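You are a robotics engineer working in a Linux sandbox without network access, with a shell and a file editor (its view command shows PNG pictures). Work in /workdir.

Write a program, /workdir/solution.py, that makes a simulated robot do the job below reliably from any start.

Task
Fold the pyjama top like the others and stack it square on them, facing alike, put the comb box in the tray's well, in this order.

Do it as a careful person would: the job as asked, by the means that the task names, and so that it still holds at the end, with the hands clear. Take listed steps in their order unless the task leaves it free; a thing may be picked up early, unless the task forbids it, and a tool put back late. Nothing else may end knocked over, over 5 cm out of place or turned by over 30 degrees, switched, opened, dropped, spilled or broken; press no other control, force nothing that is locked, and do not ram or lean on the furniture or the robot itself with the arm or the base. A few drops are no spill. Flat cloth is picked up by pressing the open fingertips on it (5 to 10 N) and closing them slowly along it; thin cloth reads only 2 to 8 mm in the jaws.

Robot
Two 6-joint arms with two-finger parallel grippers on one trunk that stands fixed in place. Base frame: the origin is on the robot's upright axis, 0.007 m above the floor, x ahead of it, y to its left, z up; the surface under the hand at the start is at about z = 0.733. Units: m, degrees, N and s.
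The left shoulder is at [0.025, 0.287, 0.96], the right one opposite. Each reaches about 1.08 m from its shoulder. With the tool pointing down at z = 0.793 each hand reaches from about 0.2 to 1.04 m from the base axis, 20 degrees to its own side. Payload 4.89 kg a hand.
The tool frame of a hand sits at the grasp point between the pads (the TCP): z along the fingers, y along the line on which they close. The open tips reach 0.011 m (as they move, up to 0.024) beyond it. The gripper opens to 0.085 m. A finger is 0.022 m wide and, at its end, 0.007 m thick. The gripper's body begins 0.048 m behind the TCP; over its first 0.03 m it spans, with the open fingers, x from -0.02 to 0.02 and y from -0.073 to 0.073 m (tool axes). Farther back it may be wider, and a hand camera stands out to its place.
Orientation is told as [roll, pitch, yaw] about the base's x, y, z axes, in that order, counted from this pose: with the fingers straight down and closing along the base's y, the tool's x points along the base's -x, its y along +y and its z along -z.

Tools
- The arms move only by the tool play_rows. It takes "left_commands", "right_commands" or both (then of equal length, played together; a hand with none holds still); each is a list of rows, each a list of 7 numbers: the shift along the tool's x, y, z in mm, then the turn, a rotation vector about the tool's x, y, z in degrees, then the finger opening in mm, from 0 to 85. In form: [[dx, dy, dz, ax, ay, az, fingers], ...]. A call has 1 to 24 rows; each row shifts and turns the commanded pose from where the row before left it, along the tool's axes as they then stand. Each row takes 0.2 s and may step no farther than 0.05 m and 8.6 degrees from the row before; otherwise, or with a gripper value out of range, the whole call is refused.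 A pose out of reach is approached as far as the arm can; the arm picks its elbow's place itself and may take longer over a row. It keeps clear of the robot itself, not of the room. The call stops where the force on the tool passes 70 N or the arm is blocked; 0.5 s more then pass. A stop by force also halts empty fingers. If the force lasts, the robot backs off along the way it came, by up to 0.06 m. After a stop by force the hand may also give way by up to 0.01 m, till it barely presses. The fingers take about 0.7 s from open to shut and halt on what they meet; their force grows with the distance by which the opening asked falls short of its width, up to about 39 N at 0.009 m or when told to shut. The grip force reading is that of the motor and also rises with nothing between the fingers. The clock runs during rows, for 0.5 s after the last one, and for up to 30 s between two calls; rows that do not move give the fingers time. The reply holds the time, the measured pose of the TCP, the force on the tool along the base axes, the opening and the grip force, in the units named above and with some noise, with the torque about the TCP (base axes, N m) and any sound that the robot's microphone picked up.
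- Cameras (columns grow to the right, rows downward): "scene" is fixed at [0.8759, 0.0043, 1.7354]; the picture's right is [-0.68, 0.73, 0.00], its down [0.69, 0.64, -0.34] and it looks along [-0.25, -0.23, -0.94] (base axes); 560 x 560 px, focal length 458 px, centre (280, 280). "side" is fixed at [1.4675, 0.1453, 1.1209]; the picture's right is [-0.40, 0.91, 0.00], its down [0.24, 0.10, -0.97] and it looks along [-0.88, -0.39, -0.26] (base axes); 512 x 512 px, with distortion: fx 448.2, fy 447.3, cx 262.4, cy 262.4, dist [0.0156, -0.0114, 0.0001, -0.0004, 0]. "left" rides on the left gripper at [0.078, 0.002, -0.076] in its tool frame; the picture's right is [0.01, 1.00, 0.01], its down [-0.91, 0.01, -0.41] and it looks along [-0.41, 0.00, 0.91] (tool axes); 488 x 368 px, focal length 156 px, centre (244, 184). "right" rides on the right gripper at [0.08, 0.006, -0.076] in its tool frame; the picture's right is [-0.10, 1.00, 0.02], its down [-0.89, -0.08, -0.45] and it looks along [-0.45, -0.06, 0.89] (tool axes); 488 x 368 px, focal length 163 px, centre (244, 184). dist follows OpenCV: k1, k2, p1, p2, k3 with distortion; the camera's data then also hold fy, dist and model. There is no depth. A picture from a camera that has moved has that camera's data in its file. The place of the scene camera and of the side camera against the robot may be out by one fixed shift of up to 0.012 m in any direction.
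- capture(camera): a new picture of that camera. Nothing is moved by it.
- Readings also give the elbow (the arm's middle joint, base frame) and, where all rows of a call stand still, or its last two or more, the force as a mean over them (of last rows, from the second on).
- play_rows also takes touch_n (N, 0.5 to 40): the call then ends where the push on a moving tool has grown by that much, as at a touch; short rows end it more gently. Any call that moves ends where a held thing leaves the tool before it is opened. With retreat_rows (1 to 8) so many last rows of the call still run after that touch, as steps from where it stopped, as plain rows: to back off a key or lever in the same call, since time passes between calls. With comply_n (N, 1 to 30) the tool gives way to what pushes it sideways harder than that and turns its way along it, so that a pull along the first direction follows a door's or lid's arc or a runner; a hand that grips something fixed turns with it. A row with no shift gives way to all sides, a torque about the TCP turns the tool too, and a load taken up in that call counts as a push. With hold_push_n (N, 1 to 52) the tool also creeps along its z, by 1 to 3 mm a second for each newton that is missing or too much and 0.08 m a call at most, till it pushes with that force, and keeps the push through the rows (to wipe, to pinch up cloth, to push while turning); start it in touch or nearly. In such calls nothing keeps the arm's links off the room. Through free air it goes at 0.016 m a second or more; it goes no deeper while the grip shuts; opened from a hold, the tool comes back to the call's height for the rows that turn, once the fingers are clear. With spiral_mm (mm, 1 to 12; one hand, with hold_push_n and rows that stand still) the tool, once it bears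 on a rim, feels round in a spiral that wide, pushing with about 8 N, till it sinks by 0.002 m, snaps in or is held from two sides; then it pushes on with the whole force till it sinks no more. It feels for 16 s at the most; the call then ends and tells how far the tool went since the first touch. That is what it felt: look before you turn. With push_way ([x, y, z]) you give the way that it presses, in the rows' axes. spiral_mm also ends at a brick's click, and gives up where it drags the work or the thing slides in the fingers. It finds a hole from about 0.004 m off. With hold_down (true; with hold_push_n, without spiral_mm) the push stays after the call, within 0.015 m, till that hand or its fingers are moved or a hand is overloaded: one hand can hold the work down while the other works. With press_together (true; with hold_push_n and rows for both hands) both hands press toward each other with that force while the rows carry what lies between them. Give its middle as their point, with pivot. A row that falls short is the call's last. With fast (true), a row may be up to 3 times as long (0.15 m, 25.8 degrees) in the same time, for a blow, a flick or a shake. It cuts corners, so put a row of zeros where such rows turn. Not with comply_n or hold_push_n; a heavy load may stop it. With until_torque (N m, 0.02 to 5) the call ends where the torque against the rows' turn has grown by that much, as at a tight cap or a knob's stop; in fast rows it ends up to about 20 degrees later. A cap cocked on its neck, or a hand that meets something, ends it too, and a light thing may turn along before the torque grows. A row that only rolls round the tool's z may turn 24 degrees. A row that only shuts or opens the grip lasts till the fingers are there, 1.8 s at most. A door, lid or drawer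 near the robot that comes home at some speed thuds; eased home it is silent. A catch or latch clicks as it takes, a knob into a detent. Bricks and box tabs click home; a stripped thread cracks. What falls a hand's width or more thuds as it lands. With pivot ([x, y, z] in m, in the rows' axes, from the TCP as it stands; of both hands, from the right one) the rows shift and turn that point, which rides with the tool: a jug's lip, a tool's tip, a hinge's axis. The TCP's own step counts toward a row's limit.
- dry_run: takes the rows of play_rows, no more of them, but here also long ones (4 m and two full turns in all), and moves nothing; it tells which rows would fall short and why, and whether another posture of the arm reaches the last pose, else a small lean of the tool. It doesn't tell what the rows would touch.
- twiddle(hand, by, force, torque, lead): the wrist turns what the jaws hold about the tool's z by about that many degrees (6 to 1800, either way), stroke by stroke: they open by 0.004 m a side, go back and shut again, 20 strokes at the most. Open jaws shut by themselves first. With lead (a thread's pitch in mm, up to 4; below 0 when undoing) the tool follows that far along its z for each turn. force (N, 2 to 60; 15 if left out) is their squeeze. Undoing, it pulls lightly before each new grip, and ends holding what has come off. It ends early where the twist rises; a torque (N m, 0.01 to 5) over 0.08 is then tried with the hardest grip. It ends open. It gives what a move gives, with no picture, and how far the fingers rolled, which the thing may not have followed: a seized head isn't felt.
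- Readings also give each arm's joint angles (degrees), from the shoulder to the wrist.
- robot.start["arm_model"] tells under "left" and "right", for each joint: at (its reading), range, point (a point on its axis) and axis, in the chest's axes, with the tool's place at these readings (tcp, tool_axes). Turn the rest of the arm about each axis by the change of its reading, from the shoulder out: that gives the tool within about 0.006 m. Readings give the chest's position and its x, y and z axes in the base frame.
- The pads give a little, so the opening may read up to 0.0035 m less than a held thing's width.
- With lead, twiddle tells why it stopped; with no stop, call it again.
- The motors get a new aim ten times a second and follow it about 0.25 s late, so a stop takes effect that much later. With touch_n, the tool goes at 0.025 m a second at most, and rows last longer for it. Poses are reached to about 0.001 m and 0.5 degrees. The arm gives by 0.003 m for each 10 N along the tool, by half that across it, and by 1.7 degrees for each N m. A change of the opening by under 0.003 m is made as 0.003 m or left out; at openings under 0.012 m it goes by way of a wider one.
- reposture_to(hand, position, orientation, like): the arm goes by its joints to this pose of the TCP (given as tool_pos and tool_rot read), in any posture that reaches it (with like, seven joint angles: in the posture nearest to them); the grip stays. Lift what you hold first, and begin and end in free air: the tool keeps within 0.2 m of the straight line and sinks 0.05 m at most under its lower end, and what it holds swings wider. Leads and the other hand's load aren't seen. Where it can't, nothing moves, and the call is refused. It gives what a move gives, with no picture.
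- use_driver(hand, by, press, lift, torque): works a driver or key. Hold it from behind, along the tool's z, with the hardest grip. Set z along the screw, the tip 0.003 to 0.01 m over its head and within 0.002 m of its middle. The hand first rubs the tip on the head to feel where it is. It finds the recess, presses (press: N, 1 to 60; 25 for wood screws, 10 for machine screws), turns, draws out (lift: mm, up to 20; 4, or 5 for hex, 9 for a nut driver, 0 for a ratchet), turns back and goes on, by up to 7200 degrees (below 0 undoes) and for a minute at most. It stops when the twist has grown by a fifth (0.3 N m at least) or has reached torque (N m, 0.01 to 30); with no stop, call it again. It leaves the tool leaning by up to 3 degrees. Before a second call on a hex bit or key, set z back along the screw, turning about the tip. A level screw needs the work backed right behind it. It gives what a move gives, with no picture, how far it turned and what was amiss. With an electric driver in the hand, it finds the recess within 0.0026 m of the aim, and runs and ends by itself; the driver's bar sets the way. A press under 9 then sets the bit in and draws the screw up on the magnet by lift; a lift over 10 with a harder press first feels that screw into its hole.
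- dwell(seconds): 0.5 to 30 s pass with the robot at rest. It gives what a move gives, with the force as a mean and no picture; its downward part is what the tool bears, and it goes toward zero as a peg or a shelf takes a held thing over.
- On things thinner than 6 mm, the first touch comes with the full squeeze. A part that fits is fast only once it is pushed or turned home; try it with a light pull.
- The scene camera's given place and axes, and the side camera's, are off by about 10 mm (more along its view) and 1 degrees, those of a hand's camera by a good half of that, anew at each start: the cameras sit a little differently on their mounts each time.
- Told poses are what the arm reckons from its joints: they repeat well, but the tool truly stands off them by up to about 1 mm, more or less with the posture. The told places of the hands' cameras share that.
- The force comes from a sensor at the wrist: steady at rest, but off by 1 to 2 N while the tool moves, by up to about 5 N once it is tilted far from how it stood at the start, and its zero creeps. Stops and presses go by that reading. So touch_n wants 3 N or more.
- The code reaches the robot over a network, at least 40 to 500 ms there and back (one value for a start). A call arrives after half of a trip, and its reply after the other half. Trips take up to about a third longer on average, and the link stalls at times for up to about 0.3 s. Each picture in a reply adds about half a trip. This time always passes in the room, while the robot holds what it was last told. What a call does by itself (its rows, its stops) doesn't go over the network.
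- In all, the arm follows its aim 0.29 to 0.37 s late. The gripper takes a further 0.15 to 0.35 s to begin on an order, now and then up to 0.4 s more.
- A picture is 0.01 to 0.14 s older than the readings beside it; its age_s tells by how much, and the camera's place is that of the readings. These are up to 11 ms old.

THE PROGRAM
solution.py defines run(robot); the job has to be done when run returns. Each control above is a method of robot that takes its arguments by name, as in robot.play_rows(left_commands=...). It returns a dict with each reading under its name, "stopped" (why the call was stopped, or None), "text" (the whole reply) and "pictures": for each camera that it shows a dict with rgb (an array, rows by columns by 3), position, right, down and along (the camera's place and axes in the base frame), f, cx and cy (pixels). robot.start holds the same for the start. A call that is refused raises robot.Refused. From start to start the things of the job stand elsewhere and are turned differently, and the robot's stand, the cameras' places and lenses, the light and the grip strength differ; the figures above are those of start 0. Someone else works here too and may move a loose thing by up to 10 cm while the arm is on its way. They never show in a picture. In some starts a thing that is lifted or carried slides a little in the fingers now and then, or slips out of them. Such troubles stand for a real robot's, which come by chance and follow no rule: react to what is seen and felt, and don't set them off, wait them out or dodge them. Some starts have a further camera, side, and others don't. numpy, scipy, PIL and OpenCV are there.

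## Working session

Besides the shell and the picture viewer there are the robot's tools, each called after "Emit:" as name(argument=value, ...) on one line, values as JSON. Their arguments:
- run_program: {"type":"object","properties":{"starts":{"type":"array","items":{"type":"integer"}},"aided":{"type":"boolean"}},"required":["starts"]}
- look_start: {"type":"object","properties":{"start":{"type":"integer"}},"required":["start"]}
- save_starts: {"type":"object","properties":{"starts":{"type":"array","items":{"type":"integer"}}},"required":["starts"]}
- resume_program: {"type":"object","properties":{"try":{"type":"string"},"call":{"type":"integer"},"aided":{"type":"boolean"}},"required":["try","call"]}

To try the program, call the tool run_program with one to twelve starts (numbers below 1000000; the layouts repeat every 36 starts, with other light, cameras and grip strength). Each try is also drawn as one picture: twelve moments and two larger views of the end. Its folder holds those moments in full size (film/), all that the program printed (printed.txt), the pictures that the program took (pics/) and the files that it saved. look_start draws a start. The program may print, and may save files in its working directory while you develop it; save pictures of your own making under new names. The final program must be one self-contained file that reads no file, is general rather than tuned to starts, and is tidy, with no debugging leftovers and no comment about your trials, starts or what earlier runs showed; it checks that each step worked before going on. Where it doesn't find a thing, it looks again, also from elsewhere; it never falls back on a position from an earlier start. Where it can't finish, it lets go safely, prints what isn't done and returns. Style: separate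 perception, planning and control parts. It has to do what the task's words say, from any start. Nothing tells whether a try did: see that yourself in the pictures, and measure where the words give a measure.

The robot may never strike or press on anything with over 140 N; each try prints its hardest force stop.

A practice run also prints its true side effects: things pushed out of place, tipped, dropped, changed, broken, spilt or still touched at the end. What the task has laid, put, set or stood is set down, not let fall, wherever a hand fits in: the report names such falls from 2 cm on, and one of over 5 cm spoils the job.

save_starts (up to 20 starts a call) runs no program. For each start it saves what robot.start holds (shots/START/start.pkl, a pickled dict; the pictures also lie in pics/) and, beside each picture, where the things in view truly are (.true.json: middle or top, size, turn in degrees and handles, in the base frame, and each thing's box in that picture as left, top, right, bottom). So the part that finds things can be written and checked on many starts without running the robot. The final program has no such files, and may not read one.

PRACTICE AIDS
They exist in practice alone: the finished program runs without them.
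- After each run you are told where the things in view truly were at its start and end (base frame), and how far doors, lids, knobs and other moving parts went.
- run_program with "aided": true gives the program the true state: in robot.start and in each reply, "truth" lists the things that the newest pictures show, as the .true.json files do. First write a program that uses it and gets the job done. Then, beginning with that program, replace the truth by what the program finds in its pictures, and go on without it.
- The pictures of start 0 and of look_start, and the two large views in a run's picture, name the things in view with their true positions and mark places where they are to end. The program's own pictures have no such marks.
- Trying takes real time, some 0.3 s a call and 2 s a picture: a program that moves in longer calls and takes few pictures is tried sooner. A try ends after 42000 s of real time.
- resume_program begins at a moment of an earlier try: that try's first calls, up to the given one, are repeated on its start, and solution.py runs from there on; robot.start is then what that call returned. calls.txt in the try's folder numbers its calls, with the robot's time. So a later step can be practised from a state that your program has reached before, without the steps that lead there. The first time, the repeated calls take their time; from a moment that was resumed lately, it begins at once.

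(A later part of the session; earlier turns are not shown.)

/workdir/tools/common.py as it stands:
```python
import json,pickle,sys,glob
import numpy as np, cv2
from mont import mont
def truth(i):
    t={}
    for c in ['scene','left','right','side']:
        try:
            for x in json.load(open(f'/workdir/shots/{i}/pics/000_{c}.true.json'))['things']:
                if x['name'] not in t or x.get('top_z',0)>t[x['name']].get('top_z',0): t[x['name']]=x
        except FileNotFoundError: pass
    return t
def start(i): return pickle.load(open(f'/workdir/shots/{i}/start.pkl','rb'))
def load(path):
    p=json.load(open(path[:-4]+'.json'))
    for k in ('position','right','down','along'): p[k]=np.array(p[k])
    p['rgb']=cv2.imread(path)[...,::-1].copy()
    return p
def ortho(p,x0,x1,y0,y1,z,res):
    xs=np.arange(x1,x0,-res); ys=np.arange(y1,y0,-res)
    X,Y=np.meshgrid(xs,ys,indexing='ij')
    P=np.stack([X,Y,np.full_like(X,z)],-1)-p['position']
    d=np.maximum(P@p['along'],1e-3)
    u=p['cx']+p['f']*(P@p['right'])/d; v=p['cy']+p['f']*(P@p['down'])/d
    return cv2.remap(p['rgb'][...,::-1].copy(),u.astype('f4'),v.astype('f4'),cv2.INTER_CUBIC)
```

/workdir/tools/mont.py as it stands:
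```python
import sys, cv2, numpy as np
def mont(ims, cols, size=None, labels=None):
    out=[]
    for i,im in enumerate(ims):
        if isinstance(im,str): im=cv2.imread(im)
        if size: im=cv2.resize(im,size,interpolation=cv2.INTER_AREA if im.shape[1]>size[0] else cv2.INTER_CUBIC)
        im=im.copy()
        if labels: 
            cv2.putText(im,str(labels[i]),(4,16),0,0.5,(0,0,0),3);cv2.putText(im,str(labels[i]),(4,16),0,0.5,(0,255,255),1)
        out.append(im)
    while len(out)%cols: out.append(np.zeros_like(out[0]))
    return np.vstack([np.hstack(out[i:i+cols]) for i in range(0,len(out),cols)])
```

View /workdir/view/a.png

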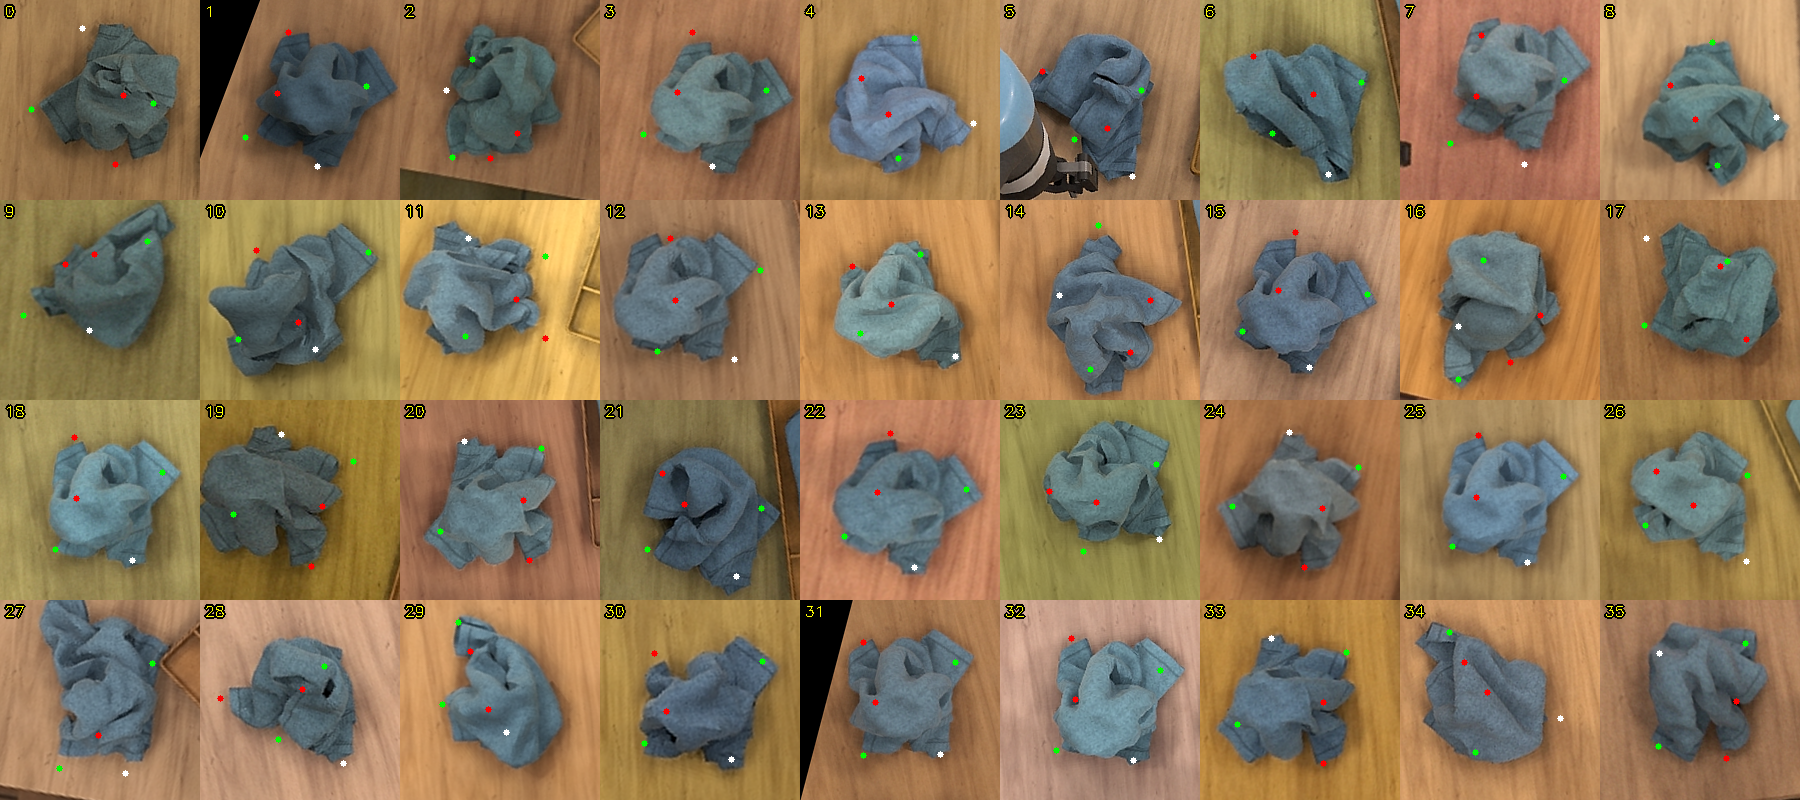

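```bash
cd /workdir && mkdir -p src && cat > src/00_head.py <<'E'
"""Fold the pyjama top, stack it on the pile in the tray, and put the comb box in the tray's well."""
from dataclasses import dataclass, field, replace

import cv2
import numpy as np
from scipy import ndimage, optimize
from scipy.spatial import cKDTree
from scipy.spatial.transform import Rotation

HANDS = ("left", "right")
UP = np.array([0.0, 0.0, 1.0])


# =====================================================================================
# Geometry
# =====================================================================================

def unit(v):
    v = np.asarray(v, float)
    return v / np.maximum(np.linalg.norm(v, axis=-1, keepdims=True), 1e-12)


def length(v):
    return np.linalg.norm(v, axis=-1)


def across(v):
    """A flat vector turned a quarter turn to the left."""
    v = np.asarray(v, float)
    return np.stack([-v[..., 1], v[..., 0]], -1)


def heading(degrees):
    return np.stack([np.cos(np.radians(degrees)), np.sin(np.radians(degrees))], -1)


def bearing(v):
    return np.degrees(np.arctan2(v[..., 1], v[..., 0]))


def wrap(degrees):
    return (degrees + 180.0) % 360.0 - 180.0


def at(xy, z=0.0):
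    """Flat points or vectors, given a height."""
    xy = np.asarray(xy, float)[..., :2]
    return np.concatenate([xy, np.broadcast_to(np.asarray(z, float)[..., None], xy.shape[:-1] + (1,))], -1)


def turn_about(axis, degrees):
    return Rotation.from_rotvec(unit(axis) * np.radians(degrees)).as_matrix()


def tool_axes(pointing, closing):
    """The tool's axes, as columns, for fingers that point and close along these directions."""
    z = unit(pointing)
    y = unit(closing - z * (closing @ z))
    return np.column_stack([np.cross(y, z), y, z])


E
cat > src/40_kin.py <<'E'
class Reach:
    """What one arm can reach: a shoulder on an upright axis, two links in a plane, and an offset wrist."""

    ROLL_LIMIT = 168.0

    def __init__(self, model, chest):
        points, axes = np.array(model["point"]), np.array(model["axis"])
        normal = unit(axes[1])
        in_plane = lambda v: length(v - normal * (v @ normal))
        self.base = points[0] + chest
        self.span = in_plane(points[3] - points[1]) + in_plane(points[4] - points[3])
        self.offset = (points[5] - points[0]) @ normal
        self.wrist = abs((points[6] - points[5]) @ axes[5])
        self.tool = abs((np.array(model["tcp"]) - points[5]) @ axes[6])

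    def outward(self, point):
        """The flat direction in which the arm stretches when its wrist is over this point."""
        way = np.asarray(point)[..., :2] - self.base[:2]
        return heading(bearing(way) - np.degrees(np.arcsin(np.clip(self.offset / length(way), -1, 1))))

    def _wrist(self, pos, pointing):
        centre = pos - self.tool * pointing
        normal = at(across(self.outward(centre)))
        link = unit(np.cross(pointing, normal))
        return centre - self.wrist * link - self.offset * normal, link

    def slack(self, pos, pointing):
        """How much farther the arm could stretch from this pose."""
        return self.span - length(self._wrist(pos, pointing)[0] - self.base)

    def roll(self, pos, axes):
        """The last joint's turn from its middle."""
        link = self._wrist(pos, axes[:, 2])[1]
        return np.degrees(np.arctan2(np.cross(link, axes[:, 0]) @ axes[:, 2], -link @ axes[:, 0]))

    def rolled(self, pos, pointing, roll):
        """The tool's axes for a pointing direction and a turn of the last joint."""
        x = turn_about(-pointing, roll) @ -self._wrist(pos, pointing)[1]
        return np.column_stack([x, np.cross(pointing, x), pointing])

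    def leaning(self, pos, lean, roll=0.0):
        """The tool's axes with the fingers leaning outward from straight down."""
        pointing = at(self.outward(pos) * np.sin(np.radians(lean)), -np.cos(np.radians(lean)))
        return self.rolled(pos, pointing, roll)


E
cat > src/60_arms.py <<'E'
@dataclass
class Aim:
    """Where a hand is to be; what is left out stays as it is. The opening is in mm."""
    pos: object = None
    axes: object = None
    opening: object = None


class Arms:
    """Turns aims in the base frame into rows, and keeps the newest readings."""

    STEP, TURN, ROLL, ROWS = 0.048, 8.3, 23.0, 24

    def __init__(self, robot):
        self.robot = robot
        self.reading = robot.start
        self.reach = {h: Reach(ARM_MODEL(robot)[h], np.array(robot.start["chest position"])) for h in HANDS}
        self.opening = {h: 0.0 if self.width(h) < 0.015 else min(85.0, 1000 * self.width(h)) for h in HANDS}

    def pos(self, hand):
        return np.array(self.reading[hand + "_tool_pos"], float)

    def axes(self, hand):
        return Rotation.from_euler("xyz", self.reading[hand + "_tool_rot"], degrees=True).as_matrix() * [-1, 1, -1]

    def force(self, hand):
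        return np.array(self.reading[hand + "_contact_force"], float)

    def width(self, hand):
        return self.reading[hand + "_grip_width"]

    def _leg(self, hand, old, new, count):
        """Poses along a straight leg, rolling the way that keeps the last joint inside its range."""
        reach = self.reach[hand]
        rolls = [reach.roll(aim.pos, aim.axes) for aim in (old, new)]
        poses = []
        for part in np.arange(1, count + 1) / count:
            mix = lambda a, b: a + (b - a) * part
            pos = mix(old.pos, new.pos)
            axes = reach.rolled(pos, unit(mix(old.axes[:, 2], new.axes[:, 2])), mix(*rolls))
            poses.append(Aim(pos, axes, mix(old.opening, new.opening)))
        return poses

    @staticmethod
    def _rows(old, poses):
        rows = []
        for new in poses:
            turn = Rotation.from_matrix(old.axes.T @ new.axes).as_rotvec(degrees=True)
            rows.append([*(1000 * old.axes.T @ (new.pos - old.pos)), *turn, new.opening])
            old = new
        return np.round(rows, 3)

    def move(self, *legs, **options):
        """Go through the legs: each a dict of an Aim for each hand that moves, and perhaps its least "rows"."""
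        hands = [h for h in HANDS if any(h in leg for leg in legs)]
        now = {h: Aim(self.pos(h), self.axes(h), self.opening[h]) for h in hands}
        scale = 3.0 if options.get("fast") else 1.0
        rows = {h: [] for h in hands}
        for leg in legs:
            goal = {h: replace(now[h], **{k: v for k, v in vars(leg.get(h, Aim())).items() if v is not None})
                    for h in hands}
            count = leg.get("rows", 1)
            while True:
                part = {h: self._rows(now[h], self._leg(h, now[h], goal[h], count)) for h in hands}
                excess = max(max(length(r[:, :3]).max() / (1000 * self.STEP), length(r[:, 3:6]).max() / self.TURN)
                             for r in part.values()) / scale
                if excess <= 1.0:
                    break
                count = max(count + 1, int(count * excess))
            for h in hands:
                rows[h] += part[h].tolist()
            now = goal
        for first in range(0, len(rows[hands[0]]), self.ROWS):
            call = {h + "_commands": rows[h][first:first + self.ROWS] for h in hands}
            self.reading = self.robot.play_rows(**call, **options)
            for h in hands:
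                self.opening[h] = call[h + "_commands"][-1][6]
            if self.reading["stopped"]:
                break
        return self.reading["stopped"]

    def wait(self, seconds):
        self.reading = self.robot.dwell(seconds=seconds)


E
cat > exp/dev.py <<'E'
import time, pickle, os, json
_T0=time.time()
def ARM_MODEL(robot):
    return robot.start.get("arm_model") or pickle.load(open('/workdir/shots/0/start.pkl','rb'))['arm_model']
def START(): return int(os.getcwd().split('start')[-1].split('_')[0])
def LOG(*a):
    with open('log.txt','a') as f:
        with np.printoptions(precision=3,suppress=True,linewidth=200): print(f'{time.time()-_T0:5.0f}',*a,file=f)
def SAY(a,tag=''):
    r=a.reading
    LOG(f"[{tag}] t={r['clock']} stop={r['stopped']}",*[f"{h[0]}:{r[h+'_tool_pos']}{r[h+'_tool_rot']} F{r[h+'_contact_force']} w{r[h+'_grip_width']} g{r[h+'_grip_force']}" for h in HANDS])
def TRUTH(r,name='blue'):
    for x in r.get('truth') or []:
        if x['name'].startswith(name): return x
def TABLE(): return pickle.load(open('/workdir/tools/tables.pkl','rb'))[START()%36]
E
cat > exp/e3.py <<'E'
def run(robot):
    a=Arms(robot); T=TABLE(); z0=T['z']; L,Rr=a.reach['left'],a.reach['right']
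    n=heading(np.degrees(T['ang'])); e=across(n)
    tp=lambda d,l: n*(T['front']+d)+e*l
    t=TRUTH(robot.start); c=np.array(t['centre'][:2]); oc=np.array(t['own_corners'])
    k=int(np.argmax(length(oc[:2,:2]-c)))
    u=unit(c-oc[k,:2]); mode=START()%2
    p=oc[k,:2]+u*(0.016 if mode else 0.010)
    closing=at(across(u) if mode else u)
    R=min((tool_axes(-UP,s*closing) for s in (1,-1)),key=lambda R:abs(L.roll(at(p,z0),R)))
    look=at(tp(0.0,-0.12),1.1); hang=at(tp(0.17,0.15),1.33)
    Rl=Rr.rolled(look,unit(at(unit(hang[:2]-look[:2]),-0.35)),0)
    a.move({'left':Aim(at(p,z0+0.14),R,30),'right':Aim(look,Rl)},{'left':Aim(at(p,z0+0.035))}); SAY(a,'above')
    a.move({'left':Aim(at(p,z0+0.01))},touch_n=4); SAY(a,'touch'); LOG(a.reading['text'][:400])
    robot.capture(camera='left')
    a.move({'left':Aim(opening=0),'rows':5},{'left':Aim(),'rows':2},hold_push_n=7); SAY(a,'shut')
    robot.capture(camera='left')
    a.move({'left':Aim(at(p,z0+0.12))},{'left':Aim(hang,L.leaning(hang,40,L.roll(at(p,z0),R)))}); SAY(a,'up')
    LOG(TRUTH(robot.capture(camera='right')))
    a.move(*[{'left':Aim(hang+UP*dz)} for dz in (-.12,0,-.12,0,-.12,0)],fast=True); SAY(a,'shake')
    a.wait(0.7)
    t=TRUTH(robot.capture(camera='right')); LOG(t); robot.capture(camera='side')
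    # turn the other hem corner toward the right hand
    q=np.array(t['own_corners'][1-k]); d=wrap(bearing(look-hang)-bearing(q-hang)); LOG('turn',d)
    r0=L.roll(a.pos('left'),a.axes('left'))
    a.move({'left':Aim(hang-UP*.06,L.leaning(hang,25,np.clip(wrap(r0+d),-165,165)))}); a.wait(0.7); SAY(a,'turned')
    t=TRUTH(robot.capture(camera='right')); LOG(t)
    q=np.array(t['own_corners'][1-k])+UP*0.015
    w=unit(at(unit(q[:2]-look[:2]),-0.2)); Rg=Rr.rolled(q,w,0)
    a.move({'right':Aim(q-w*0.08,Rg,50)},{'right':Aim(q),'rows':3}); SAY(a,'at')
    robot.capture(camera='right')
    a.move({'right':Aim(q+w*.004,opening=0),'rows':2},{'right':Aim(q),'rows':2}); SAY(a,'shut')
    pl,pr=at(tp(.16,.25),1.2),at(tp(.16,.02),1.2)
    a.move({'left':Aim(pl,L.leaning(pl,35,L.roll(a.pos('left'),a.axes('left')))),'right':Aim(pr,Rr.leaning(pr,45,0))}); SAY(a,'spread')
    a.move({'left':Aim(at(tp(.16,.36),1.2))},touch_n=3.5); SAY(a,'taut')
    LOG(TRUTH(robot.capture(camera='side')))
E
cat src/00_head.py exp/dev.py src/40_kin.py src/60_arms.py exp/e3.py > solution.py; python3 - <<'E'
import pickle,solution as s,numpy as np
d=pickle.load(open('shots/0/start.pkl','rb'))
class R: start=d
a=s.Arms(R)
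for h in s.HANDS:
    r=a.reach[h]; print(vars(r), r.roll(a.pos(h),a.axes(h)), r.slack(a.pos(h),a.axes(h)[:,2]))
    print(r.roll(a.pos(h),r.leaning(a.pos(h),30,40)))
print(a.reach['left'].slack(np.array([0.8001, 0.1269, 1.1638]),-s.UP))
E
```

```text
{'base': array([0.06  , 0.4199, 0.96  ]), 'span': np.float64(0.8169957289516168), 'offset': np.float64(-0.1340452513880963), 'wrist': np.float64(0.09999914999999995), 'tool': np.float64(0.24205562)} 14.813996382977571 0.2579397466361206
40.0
{'base': array([ 0.06  , -0.4201,  0.96  ]), 'span': np.float64(0.8169949658483442), 'offset': np.float64(0.13398953132493951), 'wrist': np.float64(0.09994877), 'tool': np.float64(0.24212139000000005)} 14.71818097106886 0.291281822711702
39.99999999999999
-6.863134064394316e-06
```

Emit:
run_program(starts=[1,3,15,18,19,20,22,25,28,30,31,32], aided=true)

```text
start 1: the program ran to its end; ended at 40 s after 20 calls; force stops 0; side effects: none; picture: runs/005_start1/film.png
truly, at the start (base frame, m): blue pyjama top middle [0.809, -0.012, 0.765], its own corners (two of the hem, then the upper outer ends) [[0.91, 0.005, 0.734], [0.819, 0.022, 0.732], [0.753, 0.069, 0.735], [0.829, -0.111, 0.732]], the middle of its top edge [0.71, -0.038, 0.741], 23% lying open; comb box middle [0.834, -0.574, 0.74], turned -104.0 degrees; tray's well top [0.699, -0.316, 0.736], turned -92.0 degrees; folded pyjama top middle [0.86, -0.32, 0.765]; bamboo tray middle [0.828, -0.321, 0.741], turned -92.0 degrees; folded pyjama top middle [0.863, -0.323, 0.746]
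truly, at the end (base frame, m): blue pyjama top middle [0.814, -0.013, 0.762], its own corners (two of the hem, then the upper outer ends) [[0.911, -0.004, 0.733], [0.819, 0.022, 0.732], [0.751, 0.068, 0.735], [0.829, -0.112, 0.732]], the middle of its top edge [0.71, -0.039, 0.742], 23% lying open; comb box middle [0.834, -0.574, 0.74], turned -104.0 degrees; tray's well top [0.699, -0.316, 0.736], turned -92.0 degrees

start 3: the program ran to its end; ended at 39 s after 20 calls; force stops 0; side effects: none; picture: runs/005_start3/film.png
truly, at the start (base frame, m): blue pyjama top middle [0.872, 0.066, 0.774], its own corners (two of the hem, then the upper outer ends) [[0.973, 0.078, 0.743], [0.884, 0.1, 0.741], [0.82, 0.151, 0.744], [0.886, -0.034, 0.741]], the middle of its top edge [0.772, 0.047, 0.75], 23% lying open; comb box middle [0.857, -0.499, 0.749], turned -85.0 degrees; tray's well top [0.767, -0.202, 0.745], turned -118.0 degrees
truly, at the end (base frame, m): blue pyjama top middle [0.875, 0.066, 0.767], its own corners (two of the hem, then the upper outer ends) [[0.974, 0.08, 0.743], [0.884, 0.1, 0.741], [0.819, 0.151, 0.744], [0.886, -0.034, 0.741]], the middle of its top edge [0.772, 0.046, 0.75], 23% lying open; comb box middle [0.857, -0.499, 0.749], turned -85.0 degrees; tray's well top [0.767, -0.202, 0.745], turned -118.0 degrees

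start 15: the program ran to its end; ended at 34 s after 20 calls; force stops 0; side effects: none; picture: runs/005_start15/film.png
truly, at the start (base frame, m): blue pyjama top middle [0.806, -0.095, 0.765], its own corners (two of the hem, then the upper outer ends) [[0.908, -0.089, 0.735], [0.82, -0.062, 0.733], [0.759, -0.008, 0.736], [0.815, -0.196, 0.733]], the middle of its top edge [0.705, -0.11, 0.742], 23% lying open; comb box middle [0.74, -0.629, 0.741], turned -105.0 degrees; tray's well top [0.646, -0.371, 0.737], turned -101.0 degrees; folded pyjama top middle [0.81, -0.401, 0.766]; bamboo tray middle [0.777, -0.397, 0.742], turned -101.0 degrees; folded pyjama top middle [0.812, -0.404, 0.746]
truly, at the end (base frame, m): blue pyjama top middle [0.807, -0.095, 0.766], its own corners (two of the hem, then the upper outer ends) [[0.908, -0.089, 0.735], [0.82, -0.062, 0.733], [0.759, -0.008, 0.736], [0.815, -0.196, 0.733]], the middle of its top edge [0.705, -0.11, 0.742], 23% lying open; comb box middle [0.74, -0.629, 0.741], turned -105.0 degrees; tray's well top [0.646, -0.371, 0.737], turned -101.0 degrees

start 18: the program ran to its end; ended at 33 s after 20 calls; force stops 0; side effects: pyjama top is still touched; picture: runs/005_start18/film.png
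truly, at the start (base frame, m): blue pyjama top middle [0.788, 0.165, 0.769], its own corners (two of the hem, then the upper outer ends) [[0.882, 0.204, 0.739], [0.79, 0.2, 0.737], [0.714, 0.231, 0.739], [0.829, 0.072, 0.736]], the middle of its top edge [0.697, 0.117, 0.746], 23% lying open; comb box middle [0.885, -0.408, 0.745], turned -98.0 degrees; tray's well top [0.704, -0.172, 0.74], turned -94.0 degrees
truly, at the end (base frame, m): blue pyjama top middle [0.736, 0.203, 1.004], its own corners (two of the hem, then the upper outer ends) [[0.714, 0.33, 1.184], [0.722, 0.091, 1.178], [0.781, 0.055, 0.884], [0.747, 0.344, 0.881]], the middle of its top edge [0.745, 0.185, 0.824], 12% lying open; comb box middle [0.885, -0.408, 0.745], turned -98.0 degrees; tray's well top [0.704, -0.172, 0.74], turned -94.0 degrees

start 19: the program ran to its end; ended at 42 s after 20 calls; force stops 0; side effects: none; picture: runs/005_start19/film.png
truly, at the start (base frame, m): blue pyjama top middle [0.804, -0.036, 0.778], its own corners (two of the hem, then the upper outer ends) [[0.704, -0.054, 0.748], [0.794, -0.07, 0.746], [0.862, -0.117, 0.748], [0.783, 0.063, 0.745]], the middle of its top edge [0.903, -0.009, 0.755], 23% lying open; comb box middle [0.833, -0.632, 0.754], turned -129.0 degrees; tray's well top [0.638, -0.315, 0.749], turned -107.0 degrees
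truly, at the end (base frame, m): blue pyjama top middle [0.802, -0.036, 0.778], its own corners (two of the hem, then the upper outer ends) [[0.706, -0.044, 0.747], [0.794, -0.07, 0.746], [0.862, -0.117, 0.748], [0.783, 0.063, 0.745]], the middle of its top edge [0.903, -0.009, 0.755], 23% lying open; comb box middle [0.833, -0.632, 0.754], turned -129.0 degrees; tray's well top [0.638, -0.315, 0.749], turned -107.0 degrees
truly, parts that move: blue welcome box front wall turns from 90 (shut) to 0 (open) degrees: 0 at the start, 0 to 0 on the way, 0 at the end; blue welcome box right front ear turns from 90 (shut) to 0 (open) degrees: -0 at the start, -0 to -0 on the way, -0 at the end; blue welcome box right outer wall turns from 90 (shut) to 0 (open) degrees: -0 at the start, -0 to -0 on the way, -0 at the end; blue welcome box right wall top turns from 90 (shut) to 0 (open) degrees: -0 at the start, -0 to -0 on the way, -0 at the end; blue welcome box right inner wall turns from 90 (shut) to 0 (open) degrees: -0 at the start, -0 to -0 on the way, -0 at the end

start 20: the program ran to its end; ended at 34 s after 20 calls; force stops 0; side effects: pyjama top is still touched; picture: runs/005_start20/film.png
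truly, at the start (base frame, m): blue pyjama top middle [0.78, 0.193, 0.778], its own corners (two of the hem, then the upper outer ends) [[0.689, 0.149, 0.748], [0.78, 0.158, 0.746], [0.857, 0.131, 0.748], [0.733, 0.283, 0.745]], the middle of its top edge [0.868, 0.246, 0.755], 23% lying open; comb box middle [0.962, -0.351, 0.754], turned -65.0 degrees; tray's well top [0.755, -0.061, 0.749], turned -86.0 degrees
truly, at the end (base frame, m): blue pyjama top middle [0.722, 0.252, 0.999], its own corners (two of the hem, then the upper outer ends) [[0.698, 0.382, 1.183], [0.724, 0.119, 1.179], [0.759, 0.126, 0.878], [0.727, 0.389, 0.878]], the middle of its top edge [0.705, 0.239, 0.811], 14% lying open; comb box middle [0.962, -0.351, 0.754], turned -65.0 degrees; tray's well top [0.755, -0.061, 0.749], turned -86.0 degrees

start 22: the program ran to its end; ended at 43 s after 20 calls; force stops 0; side effects: none; picture: runs/005_start22/film.png
truly, at the start (base frame, m): blue pyjama top middle [0.876, 0.088, 0.781], its own corners (two of the hem, then the upper outer ends) [[0.976, 0.102, 0.75], [0.887, 0.122, 0.748], [0.822, 0.171, 0.751], [0.892, -0.012, 0.748]], the middle of its top edge [0.775, 0.066, 0.758], 23% lying open; comb box middle [0.847, -0.541, 0.756], turned -68.0 degrees; tray's well top [0.778, -0.259, 0.752], turned -98.0 degrees
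truly, at the end (base frame, m): blue pyjama top middle [0.88, 0.089, 0.776], its own corners (two of the hem, then the upper outer ends) [[0.979, 0.107, 0.751], [0.886, 0.122, 0.748], [0.82, 0.171, 0.751], [0.892, -0.012, 0.748]], the middle of its top edge [0.776, 0.064, 0.758], 23% lying open; comb box middle [0.847, -0.541, 0.756], turned -68.0 degrees; tray's well top [0.778, -0.259, 0.752], turned -98.0 degrees

start 25: the program ran to its end; ended at 39 s after 20 calls; force stops 0; side effects: pyjama top is still touched; picture: runs/005_start25/film.png
truly, at the start (base frame, m): blue pyjama top middle [0.877, 0.122, 0.766], its own corners (two of the hem, then the upper outer ends) [[0.973, 0.155, 0.736], [0.881, 0.157, 0.734], [0.807, 0.193, 0.736], [0.912, 0.027, 0.733]], the middle of its top edge [0.783, 0.081, 0.743], 23% lying open; comb box middle [0.947, -0.436, 0.742], turned -106.0 degrees; tray's well top [0.747, -0.198, 0.737], turned -90.0 degrees
truly, at the end (base frame, m): blue pyjama top middle [0.825, 0.359, 1.055], its own corners (two of the hem, then the upper outer ends) [[0.79, 0.38, 1.04], [0.765, 0.302, 0.975], [0.913, 0.35, 0.915], [0.789, 0.437, 1.002]], the middle of its top edge [0.838, 0.349, 0.966], 18% lying open; comb box middle [0.947, -0.436, 0.742], turned -106.0 degrees; tray's well top [0.747, -0.198, 0.737], turned -90.0 degrees

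start 28: the program ran to its end; ended at 44 s after 20 calls; force stops 0; side effects: pyjama top is still touched; picture: runs/005_start28/film.png
truly, at the start (base frame, m): blue pyjama top middle [0.762, 0.269, 0.764], its own corners (two of the hem, then the upper outer ends) [[0.765, 0.389, 0.737], [0.778, 0.265, 0.76], [0.703, 0.302, 0.753], [0.813, 0.232, 0.735]], the middle of its top edge [0.667, 0.204, 0.744], 20% lying open; comb box middle [0.94, -0.233, 0.743], turned -43.0 degrees; tray's well top [0.786, -0.002, 0.739], turned -91.0 degrees
truly, at the end (base frame, m): blue pyjama top middle [0.702, 0.234, 1.13], its own corners (two of the hem, then the upper outer ends) [[0.653, 0.434, 1.182], [0.685, 0.188, 1.185], [0.679, 0.204, 0.946], [0.796, 0.266, 1.082]], the middle of its top edge [0.665, 0.124, 1.064], 21% lying open; comb box middle [0.94, -0.233, 0.743], turned -43.0 degrees; tray's well top [0.786, -0.002, 0.739], turned -91.0 degrees

start 30: the program ran to its end; ended at 32 s after 20 calls; force stops 0; side effects: pyjama top is still touched; picture: runs/005_start30/film.png
truly, at the start (base frame, m): blue pyjama top middle [0.821, 0.164, 0.766], its own corners (two of the hem, then the upper outer ends) [[0.891, 0.232, 0.741], [0.803, 0.214, 0.746], [0.755, 0.247, 0.739], [0.879, 0.071, 0.738]], the middle of its top edge [0.732, 0.117, 0.745], 23% lying open; comb box middle [0.95, -0.429, 0.746], turned -66.0 degrees; tray's well top [0.748, -0.141, 0.742], turned -93.0 degrees
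truly, at the end (base frame, m): blue pyjama top middle [0.768, 0.242, 1.0], its own corners (two of the hem, then the upper outer ends) [[0.752, 0.342, 1.184], [0.784, 0.135, 1.173], [0.805, 0.093, 0.87], [0.682, 0.288, 0.911]], the middle of its top edge [0.753, 0.249, 0.831], 18% lying open; comb box middle [0.95, -0.429, 0.746], turned -66.0 degrees; tray's well top [0.748, -0.141, 0.742], turned -93.0 degrees
truly, parts that move: blue welcome box front wall turns from 90 (shut) to 0 (open) degrees: 0 at the start, 0 to 0 on the way, 0 at the end; blue welcome box right front ear turns from 90 (shut) to 0 (open) degrees: -0 at the start, -0 to -0 on the way, -0 at the end; blue welcome box right outer wall turns from 90 (shut) to 0 (open) degrees: -0 at the start, -0 to -0 on the way, -0 at the end

start 31: the program ran to its end; ended at 37 s after 20 calls; force stops 0; side effects: pyjama top is still touched; picture: runs/005_start31/film.png
truly, at the start (base frame, m): blue pyjama top middle [0.749, 0.293, 0.77], its own corners (two of the hem, then the upper outer ends) [[0.836, 0.347, 0.739], [0.746, 0.329, 0.737], [0.666, 0.347, 0.74], [0.805, 0.209, 0.737]], the middle of its top edge [0.667, 0.232, 0.746], 23% lying open; comb box middle [0.963, -0.288, 0.744], turned -75.0 degrees; tray's well top [0.717, -0.004, 0.741], turned -87.0 degrees
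truly, at the end (base frame, m): blue pyjama top middle [0.7, 0.288, 1.07], its own corners (two of the hem, then the upper outer ends) [[0.636, 0.467, 1.179], [0.714, 0.203, 1.171], [0.764, 0.25, 0.87], [0.715, 0.22, 1.149]], the middle of its top edge [0.677, 0.244, 0.976], 14% lying open; comb box middle [0.963, -0.288, 0.744], turned -75.0 degrees; tray's well top [0.717, -0.004, 0.741], turned -87.0 degrees

start 32: the program ran to its end; ended at 34 s after 20 calls; force stops 0; side effects: pyjama top is still touched; picture: runs/005_start32/film.png
truly, at the start (base frame, m): blue pyjama top middle [0.783, 0.217, 0.775], its own corners (two of the hem, then the upper outer ends) [[0.875, 0.26, 0.745], [0.784, 0.253, 0.743], [0.707, 0.282, 0.746], [0.827, 0.126, 0.743]], the middle of its top edge [0.693, 0.167, 0.752], 23% lying open; comb box middle [0.949, -0.282, 0.751], turned -96.0 degrees; tray's well top [0.743, -0.034, 0.747], turned -101.0 degrees; bamboo tray middle [0.879, -0.061, 0.752], turned -101.0 degrees; folded pyjama top middle [0.913, -0.065, 0.776]
truly, at the end (base frame, m): blue pyjama top middle [0.747, 0.241, 1.005], its own corners (two of the hem, then the upper outer ends) [[0.714, 0.382, 1.186], [0.733, 0.101, 1.178], [0.804, 0.074, 0.895], [0.792, 0.412, 0.903]], the middle of its top edge [0.734, 0.235, 0.826], 18% lying open; comb box middle [0.949, -0.282, 0.751], turned -96.0 degrees; tray's well top [0.743, -0.034, 0.747], turned -101.0 degrees
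```

```bash
cd /workdir; cat runs/005_start1/log.txt | cut -c1-420; for d in runs/005_*; do echo $d $(stat -c %w $d/log.txt | cut -c12-19) $(stat -c %y $d/log.txt | cut -c12-19) $(grep -F '[shut]' $d/log.txt | grep -o 'w0[^ ]* g[^ ]*' | tr '\n' ' ') $(grep -F '[taut]' $d/log.txt | cut -c1-60); done
```

```text
    2 [above] t=3.4 stop=None l:[0.8715, 0.0047, 0.8803][0.0, -0.2, 9.0] F[-0.2, -0.1, 0.5] w0.0305 g0.2 r:[0.5461, -0.2125, 1.1006][59.0, -49.8, -17.0] F[-0.3, -0.4, -0.8] w0.0853 g0.1
   29 [touch] t=8.8 stop=None l:[0.8885, 0.0028, 0.764][-0.3, -0.6, 9.0] F[0.1, -0.1, 0.8] w0.0305 g0.1 r:[0.5465, -0.2128, 1.1004][59.2, -49.7, -17.0] F[-0.5, -1.0, -1.2] w0.0853 g0.0
   29 clock: 8.8
left_tool_pos: [0.8885, 0.0028, 0.764]
left_tool_rot: [-0.3, -0.6, 9.0]
left_contact_force: [0.1, -0.1, 0.8]
left_ft_torque: [0.02, 0.01, -0.02]
left_grip_width: 0.0305
left_grip_force: 0.1
left_joint angles: [18.4, 84.4, 0.0, 5.0, 90.2, 90.0, 27.4]
left_elbow: [0.459, 0.28, 1.001]
left hand out of reach, approached as far as the arm can: row 3 (row 3: joint 3 at its end (1 is at the sh
  115 [shut] t=16.3 stop=None l:[0.8892, 0.0036, 0.7562][-0.4, -0.7, 9.0] F[0.0, 0.8, 6.6] w0.0 g49.2 r:[0.5463, -0.2128, 1.1005][59.2, -49.7, -17.0] F[-0.2, -1.0, -0.9] w0.0853 g0.0
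  127 [up] t=17.4 stop=None l:[0.8886, 0.0037, 0.7883][-0.4, -0.7, 9.0] F[-0.1, 0.1, -0.1] w0.0 g49.2 r:[0.5464, -0.2128, 1.1004][59.2, -49.7, -17.0] F[-0.7, -0.8, -0.6] w0.0853 g0.1
  129 {'name': 'blue pyjama top', 'centre': [0.814, -0.013, 0.762], 'corners': [[0.759, 0.077, 0.745], [0.709, -0.045, 0.734], [0.828, -0.13, 0.74], [0.906, 0.028, 0.739]], 'top_z': 0.84, 'own_corners': [[0.911, -0.004, 0.733], [0.819, 0.022, 0.732], [0.751, 0.068, 0.735], [0.829, -0.112, 0.732]], 'lies_open': 0.23, 'neck': [0.71, -0.039, 0.742]}
  146 [shake] t=19.6 stop=None l:[0.7823, 0.0223, 1.1276][-0.6, -1.2, 8.9] F[0.1, -0.4, 0.0] w0.0 g49.0 r:[0.5466, -0.2128, 1.1004][59.2, -49.7, -17.0] F[-0.5, -0.7, -0.9] w0.0853 g0.1
  149 {'name': 'blue pyjama top', 'centre': [0.814, -0.013, 0.762], 'corners': [[0.759, 0.077, 0.745], [0.709, -0.045, 0.734], [0.828, -0.13, 0.74], [0.906, 0.028, 0.739]], 'top_z': 0.841, 'own_corners': [[0.911, -0.004, 0.733], [0.819, 0.022, 0.732], [0.751, 0.068, 0.735], [0.829, -0.112, 0.732]], 'lies_open': 0.23, 'neck': [0.71, -0.039, 0.742]}
  150 turn -128.71505453631153
  154 [turned] t=26.4 stop=None l:[0.7589, 0.0261, 1.2701][24.8, 4.0, -118.9] F[0.2, -0.4, -0.2] w0.0 g49.0 r:[0.5465, -0.2128, 1.1004][59.2, -49.7, -17.0] F[-0.2, -0.5, -0.8] w0.0853 g0.1
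  155 {'name': 'blue pyjama top', 'centre': [0.814, -0.013, 0.762], 'corners': [[0.759, 0.077, 0.745], [0.709, -0.045, 0.734], [0.828, -0.13, 0.74], [0.906, 0.028, 0.739]], 'top_z': 0.841, 'own_corners': [[0.911, -0.004, 0.733], [0.819, 0.022, 0.732], [0.751, 0.068, 0.735], [0.829, -0.112, 0.732]], 'lies_open': 0.23, 'neck': [0.71, -0.039, 0.742]}
  158 [at] t=29.9 stop=stopped in row 10 (right hand): the arm was blocked (forearm on something outside); the commanded pose is now the measured one l:[0.7592, 0.0264, 1.2694][24.8, 4.0, -118.9] F[-0.1, -0.5, 0.3] w0.0 g48.6 r:[0.7123, -0.0717, 0.8515][31.1, -74.2, 10.3] F[-0.7, -0.6, -1.0] w0.05 g0.0
  160 [shut] t=32.0 stop=stopped in row 3 (right hand): the arm was blocked; the commanded pose is now the measured one l:[0.7597, 0.026, 1.2686][24.8, 4.0, -118.9] F[0.4, -0.2, 0.1] w0.0 g48.8 r:[0.7294, -0.057, 0.8512][30.9, -74.2, 10.6] F[-0.5, -0.8, -1.1] w0.0127 g0.1
  163 [spread] t=34.6 stop=None l:[0.7649, 0.1259, 1.1999][34.4, 5.8, -110.6] F[0.3, -1.0, 0.1] w0.0 g48.5 r:[0.7268, -0.1015, 1.2001][0.0, -44.8, 15.1] F[0.1, -0.2, -0.7] w0.0 g49.4
  167 [taut] t=39.7 stop=None l:[0.7838, 0.2341, 1.1997][34.4, 5.8, -110.6] F[0.1, -0.8, 0.0] w0.0 g49.1 r:[0.7268, -0.1015, 1.1999][0.0, -44.8, 15.1] F[0.0, -0.3, -0.8] w0.0 g48.7
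  168 {'name': 'blue pyjama top', 'centre': [0.814, -0.013, 0.762], 'corners': [[0.759, 0.077, 0.745], [0.709, -0.045, 0.734], [0.828, -0.13, 0.74], [0.906, 0.028, 0.739]], 'top_z': 0.841, 'own_corners': [[0.911, -0.004, 0.733], [0.819, 0.022, 0.732], [0.751, 0.068, 0.735], [0.829, -0.112, 0.732]], 'lies_open': 0.23, 'neck': [0.71, -0.039, 0.742]}
runs/005_start1 19:08:11 19:10:57 w0.0 g49.2 w0.0853 g0.0 w0.0 g48.8 w0.0127 g0.1 167 [taut] t=39.7 stop=None l:[0.7838, 0.2341, 1.1997][34.
runs/005_start15 19:10:30 19:11:32 w0.0 g56.8 w0.0851 g0.0 w0.0 g57.2 w0.0125 g0.1 64 [taut] t=33.5 stop=None l:[0.7888, 0.1683, 1.2003][34.
runs/005_start18 19:08:24 19:12:07 w0.0023 g37.1 w0.0853 g0.0 w0.0023 g37.3 w0.0023 g36.4 228 [taut] t=32.3 stop=stopped in row 1 (left hand): the f
runs/005_start19 19:09:13 19:12:05 w0.0 g67.7 w0.0851 g0.1 w0.0 g68.2 w0.0255 g0.5 179 [taut] t=41.7 stop=None l:[0.7759, 0.248, 1.1998][19.5
runs/005_start20 19:08:17 19:12:21 w0.0023 g35.0 w0.0852 g0.1 w0.0023 g34.3 w0.002 g34.6 249 [taut] t=33.5 stop=stopped in row 2 (left hand): the f
runs/005_start22 19:08:44 19:11:50 w0.0 g19.4 w0.0851 g0.1 w0.0 g19.5 w0.03 g0.0 187 [taut] t=42.6 stop=None l:[0.8284, 0.2052, 1.1999][-31
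runs/005_start25 19:08:19 19:12:42 w0.0013 g97.9 w0.0851 g0.0 w0.0013 g98.0 w0.0 g77.8 265 [taut] t=38.4 stop=None l:[0.7991, 0.3739, 1.2002][-30
runs/005_start28 19:08:50 19:14:12 w0.0015 g97.3 w0.0853 g0.0 w0.0015 g96.4 w0.0045 g96.8 325 [taut] t=43.5 stop=stopped in row 1 (left hand): the f
runs/005_start3 19:08:55 19:11:19 w0.0 g17.0 w0.0851 g0.0 w0.0 g16.8 w0.0243 g0.1 145 [taut] t=39.2 stop=None l:[0.8303, 0.1978, 1.2002][11.
runs/005_start30 19:09:06 19:12:33 w0.0024 g46.0 w0.0852 g0.0 w0.0024 g45.7 w0.0012 g45.8 212 [taut] t=31.7 stop=stopped in row 2 (left hand): the f
runs/005_start31 19:08:14 19:12:11 w0.0011 g44.2 w0.0851 g0.0 w0.0 g38.5 w0.0022 g44.3 241 [taut] t=36.3 stop=stopped in row 2 (left hand): the f
runs/005_start32 19:09:12 19:12:29 w0.002 g39.7 w0.0851 g0.2 w0.0016 g39.7 w0.002 g14.3 203 [taut] t=33.5 stop=stopped in row 2 (left hand): the f
```

```bash
cd /workdir/tools && python3 - <<'E'
from common import *
ims=[]
for i in (18,20,30,32,28,31):
    r=sorted(glob.glob(f'../runs/005_start{i}/pics/*right.png')); s=sorted(glob.glob(f'../runs/005_start{i}/pics/*side.png'))
    row=[cv2.resize(cv2.imread(f)[0:340,170:320],None,fx=1.5,fy=1.5,interpolation=cv2.INTER_CUBIC) for f in r[1:4]]
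    row.append(cv2.imread(s[-1])[:510,262:])
    ims.append(np.hstack(row))
cv2.imwrite('../view/a.png',mont(ims,2,None,[18,20,30,32,28,31]))
E
grep -F -e '[touch]' -e '[shut]' -e '[up]' -e '[above]' -e '[shake]' -e '[taut]' ../runs/005_start32/log.txt | cut -c1-330
```

```text
    8 [above] t=4.0 stop=None l:[0.8653, 0.2564, 0.7765][0.1, 0.2, -64.6] F[0.1, -0.2, 0.6] w0.0301 g0.0 r:[0.587, -0.0587, 1.1003][55.7, -54.2, 2.9] F[4.0, -0.1, -1.6] w0.0851 g0.1
   22 [touch] t=5.4 stop=stopped in row 1 (left hand): the force on the tool changed by as much as was asked; the commanded pose now lies on the row's line, as far along as the tool got l:[0.8655, 0.2564, 0.7677][0.0, 0.2, -64.6] F[-0.2, 0.3, 1.2] w0.0301 g0.5 r:[0.5871, -0.0587, 1.1002][55.7, -54.2, 2.9] F[3.8, -0.3, -1.5] w0.0
   60 [shut] t=9.1 stop=None l:[0.8658, 0.2559, 0.768][-0.3, 0.0, -64.6] F[-1.0, 0.3, 5.3] w0.002 g39.7 r:[0.5869, -0.0588, 1.1003][55.7, -54.2, 2.9] F[3.8, -0.8, -1.6] w0.0851 g0.2
   89 [up] t=12.7 stop=None l:[0.7263, 0.2274, 1.3265][36.7, -17.2, -73.8] F[0.9, -0.9, -1.8] w0.002 g39.7 r:[0.5873, -0.0586, 1.1001][55.7, -54.2, 2.9] F[3.9, 0.0, -1.9] w0.0851 g0.1
  108 [shake] t=15.8 stop=None l:[0.7288, 0.2274, 1.3281][36.9, -17.0, -73.9] F[1.3, -1.1, -1.8] w0.002 g40.3 r:[0.5871, -0.0587, 1.1002][55.7, -54.2, 2.9] F[3.9, -0.3, -1.9] w0.0851 g0.2
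  167 [shut] t=28.1 stop=None l:[0.7278, 0.2272, 1.2716][10.7, 22.9, -159.4] F[1.4, 0.1, -0.1] w0.0016 g39.7 r:[0.7205, 0.1568, 1.0296][34.5, -76.4, 23.0] F[4.1, -0.1, -2.0] w0.002 g14.3
  203 [taut] t=33.5 stop=stopped in row 2 (left hand): the force on the tool changed by as much as was asked; the commanded pose now lies on the row's line, as far along as the tool got l:[0.7024, 0.3805, 1.2][15.1, 31.8, -149.1] F[0.6, -4.6, -0.8] w0.002 g40.0 r:[0.7321, 0.1, 1.2][0.3, -44.7, 28.7] F[1.7, 2.7, -1.4] w0.002 g14.
```

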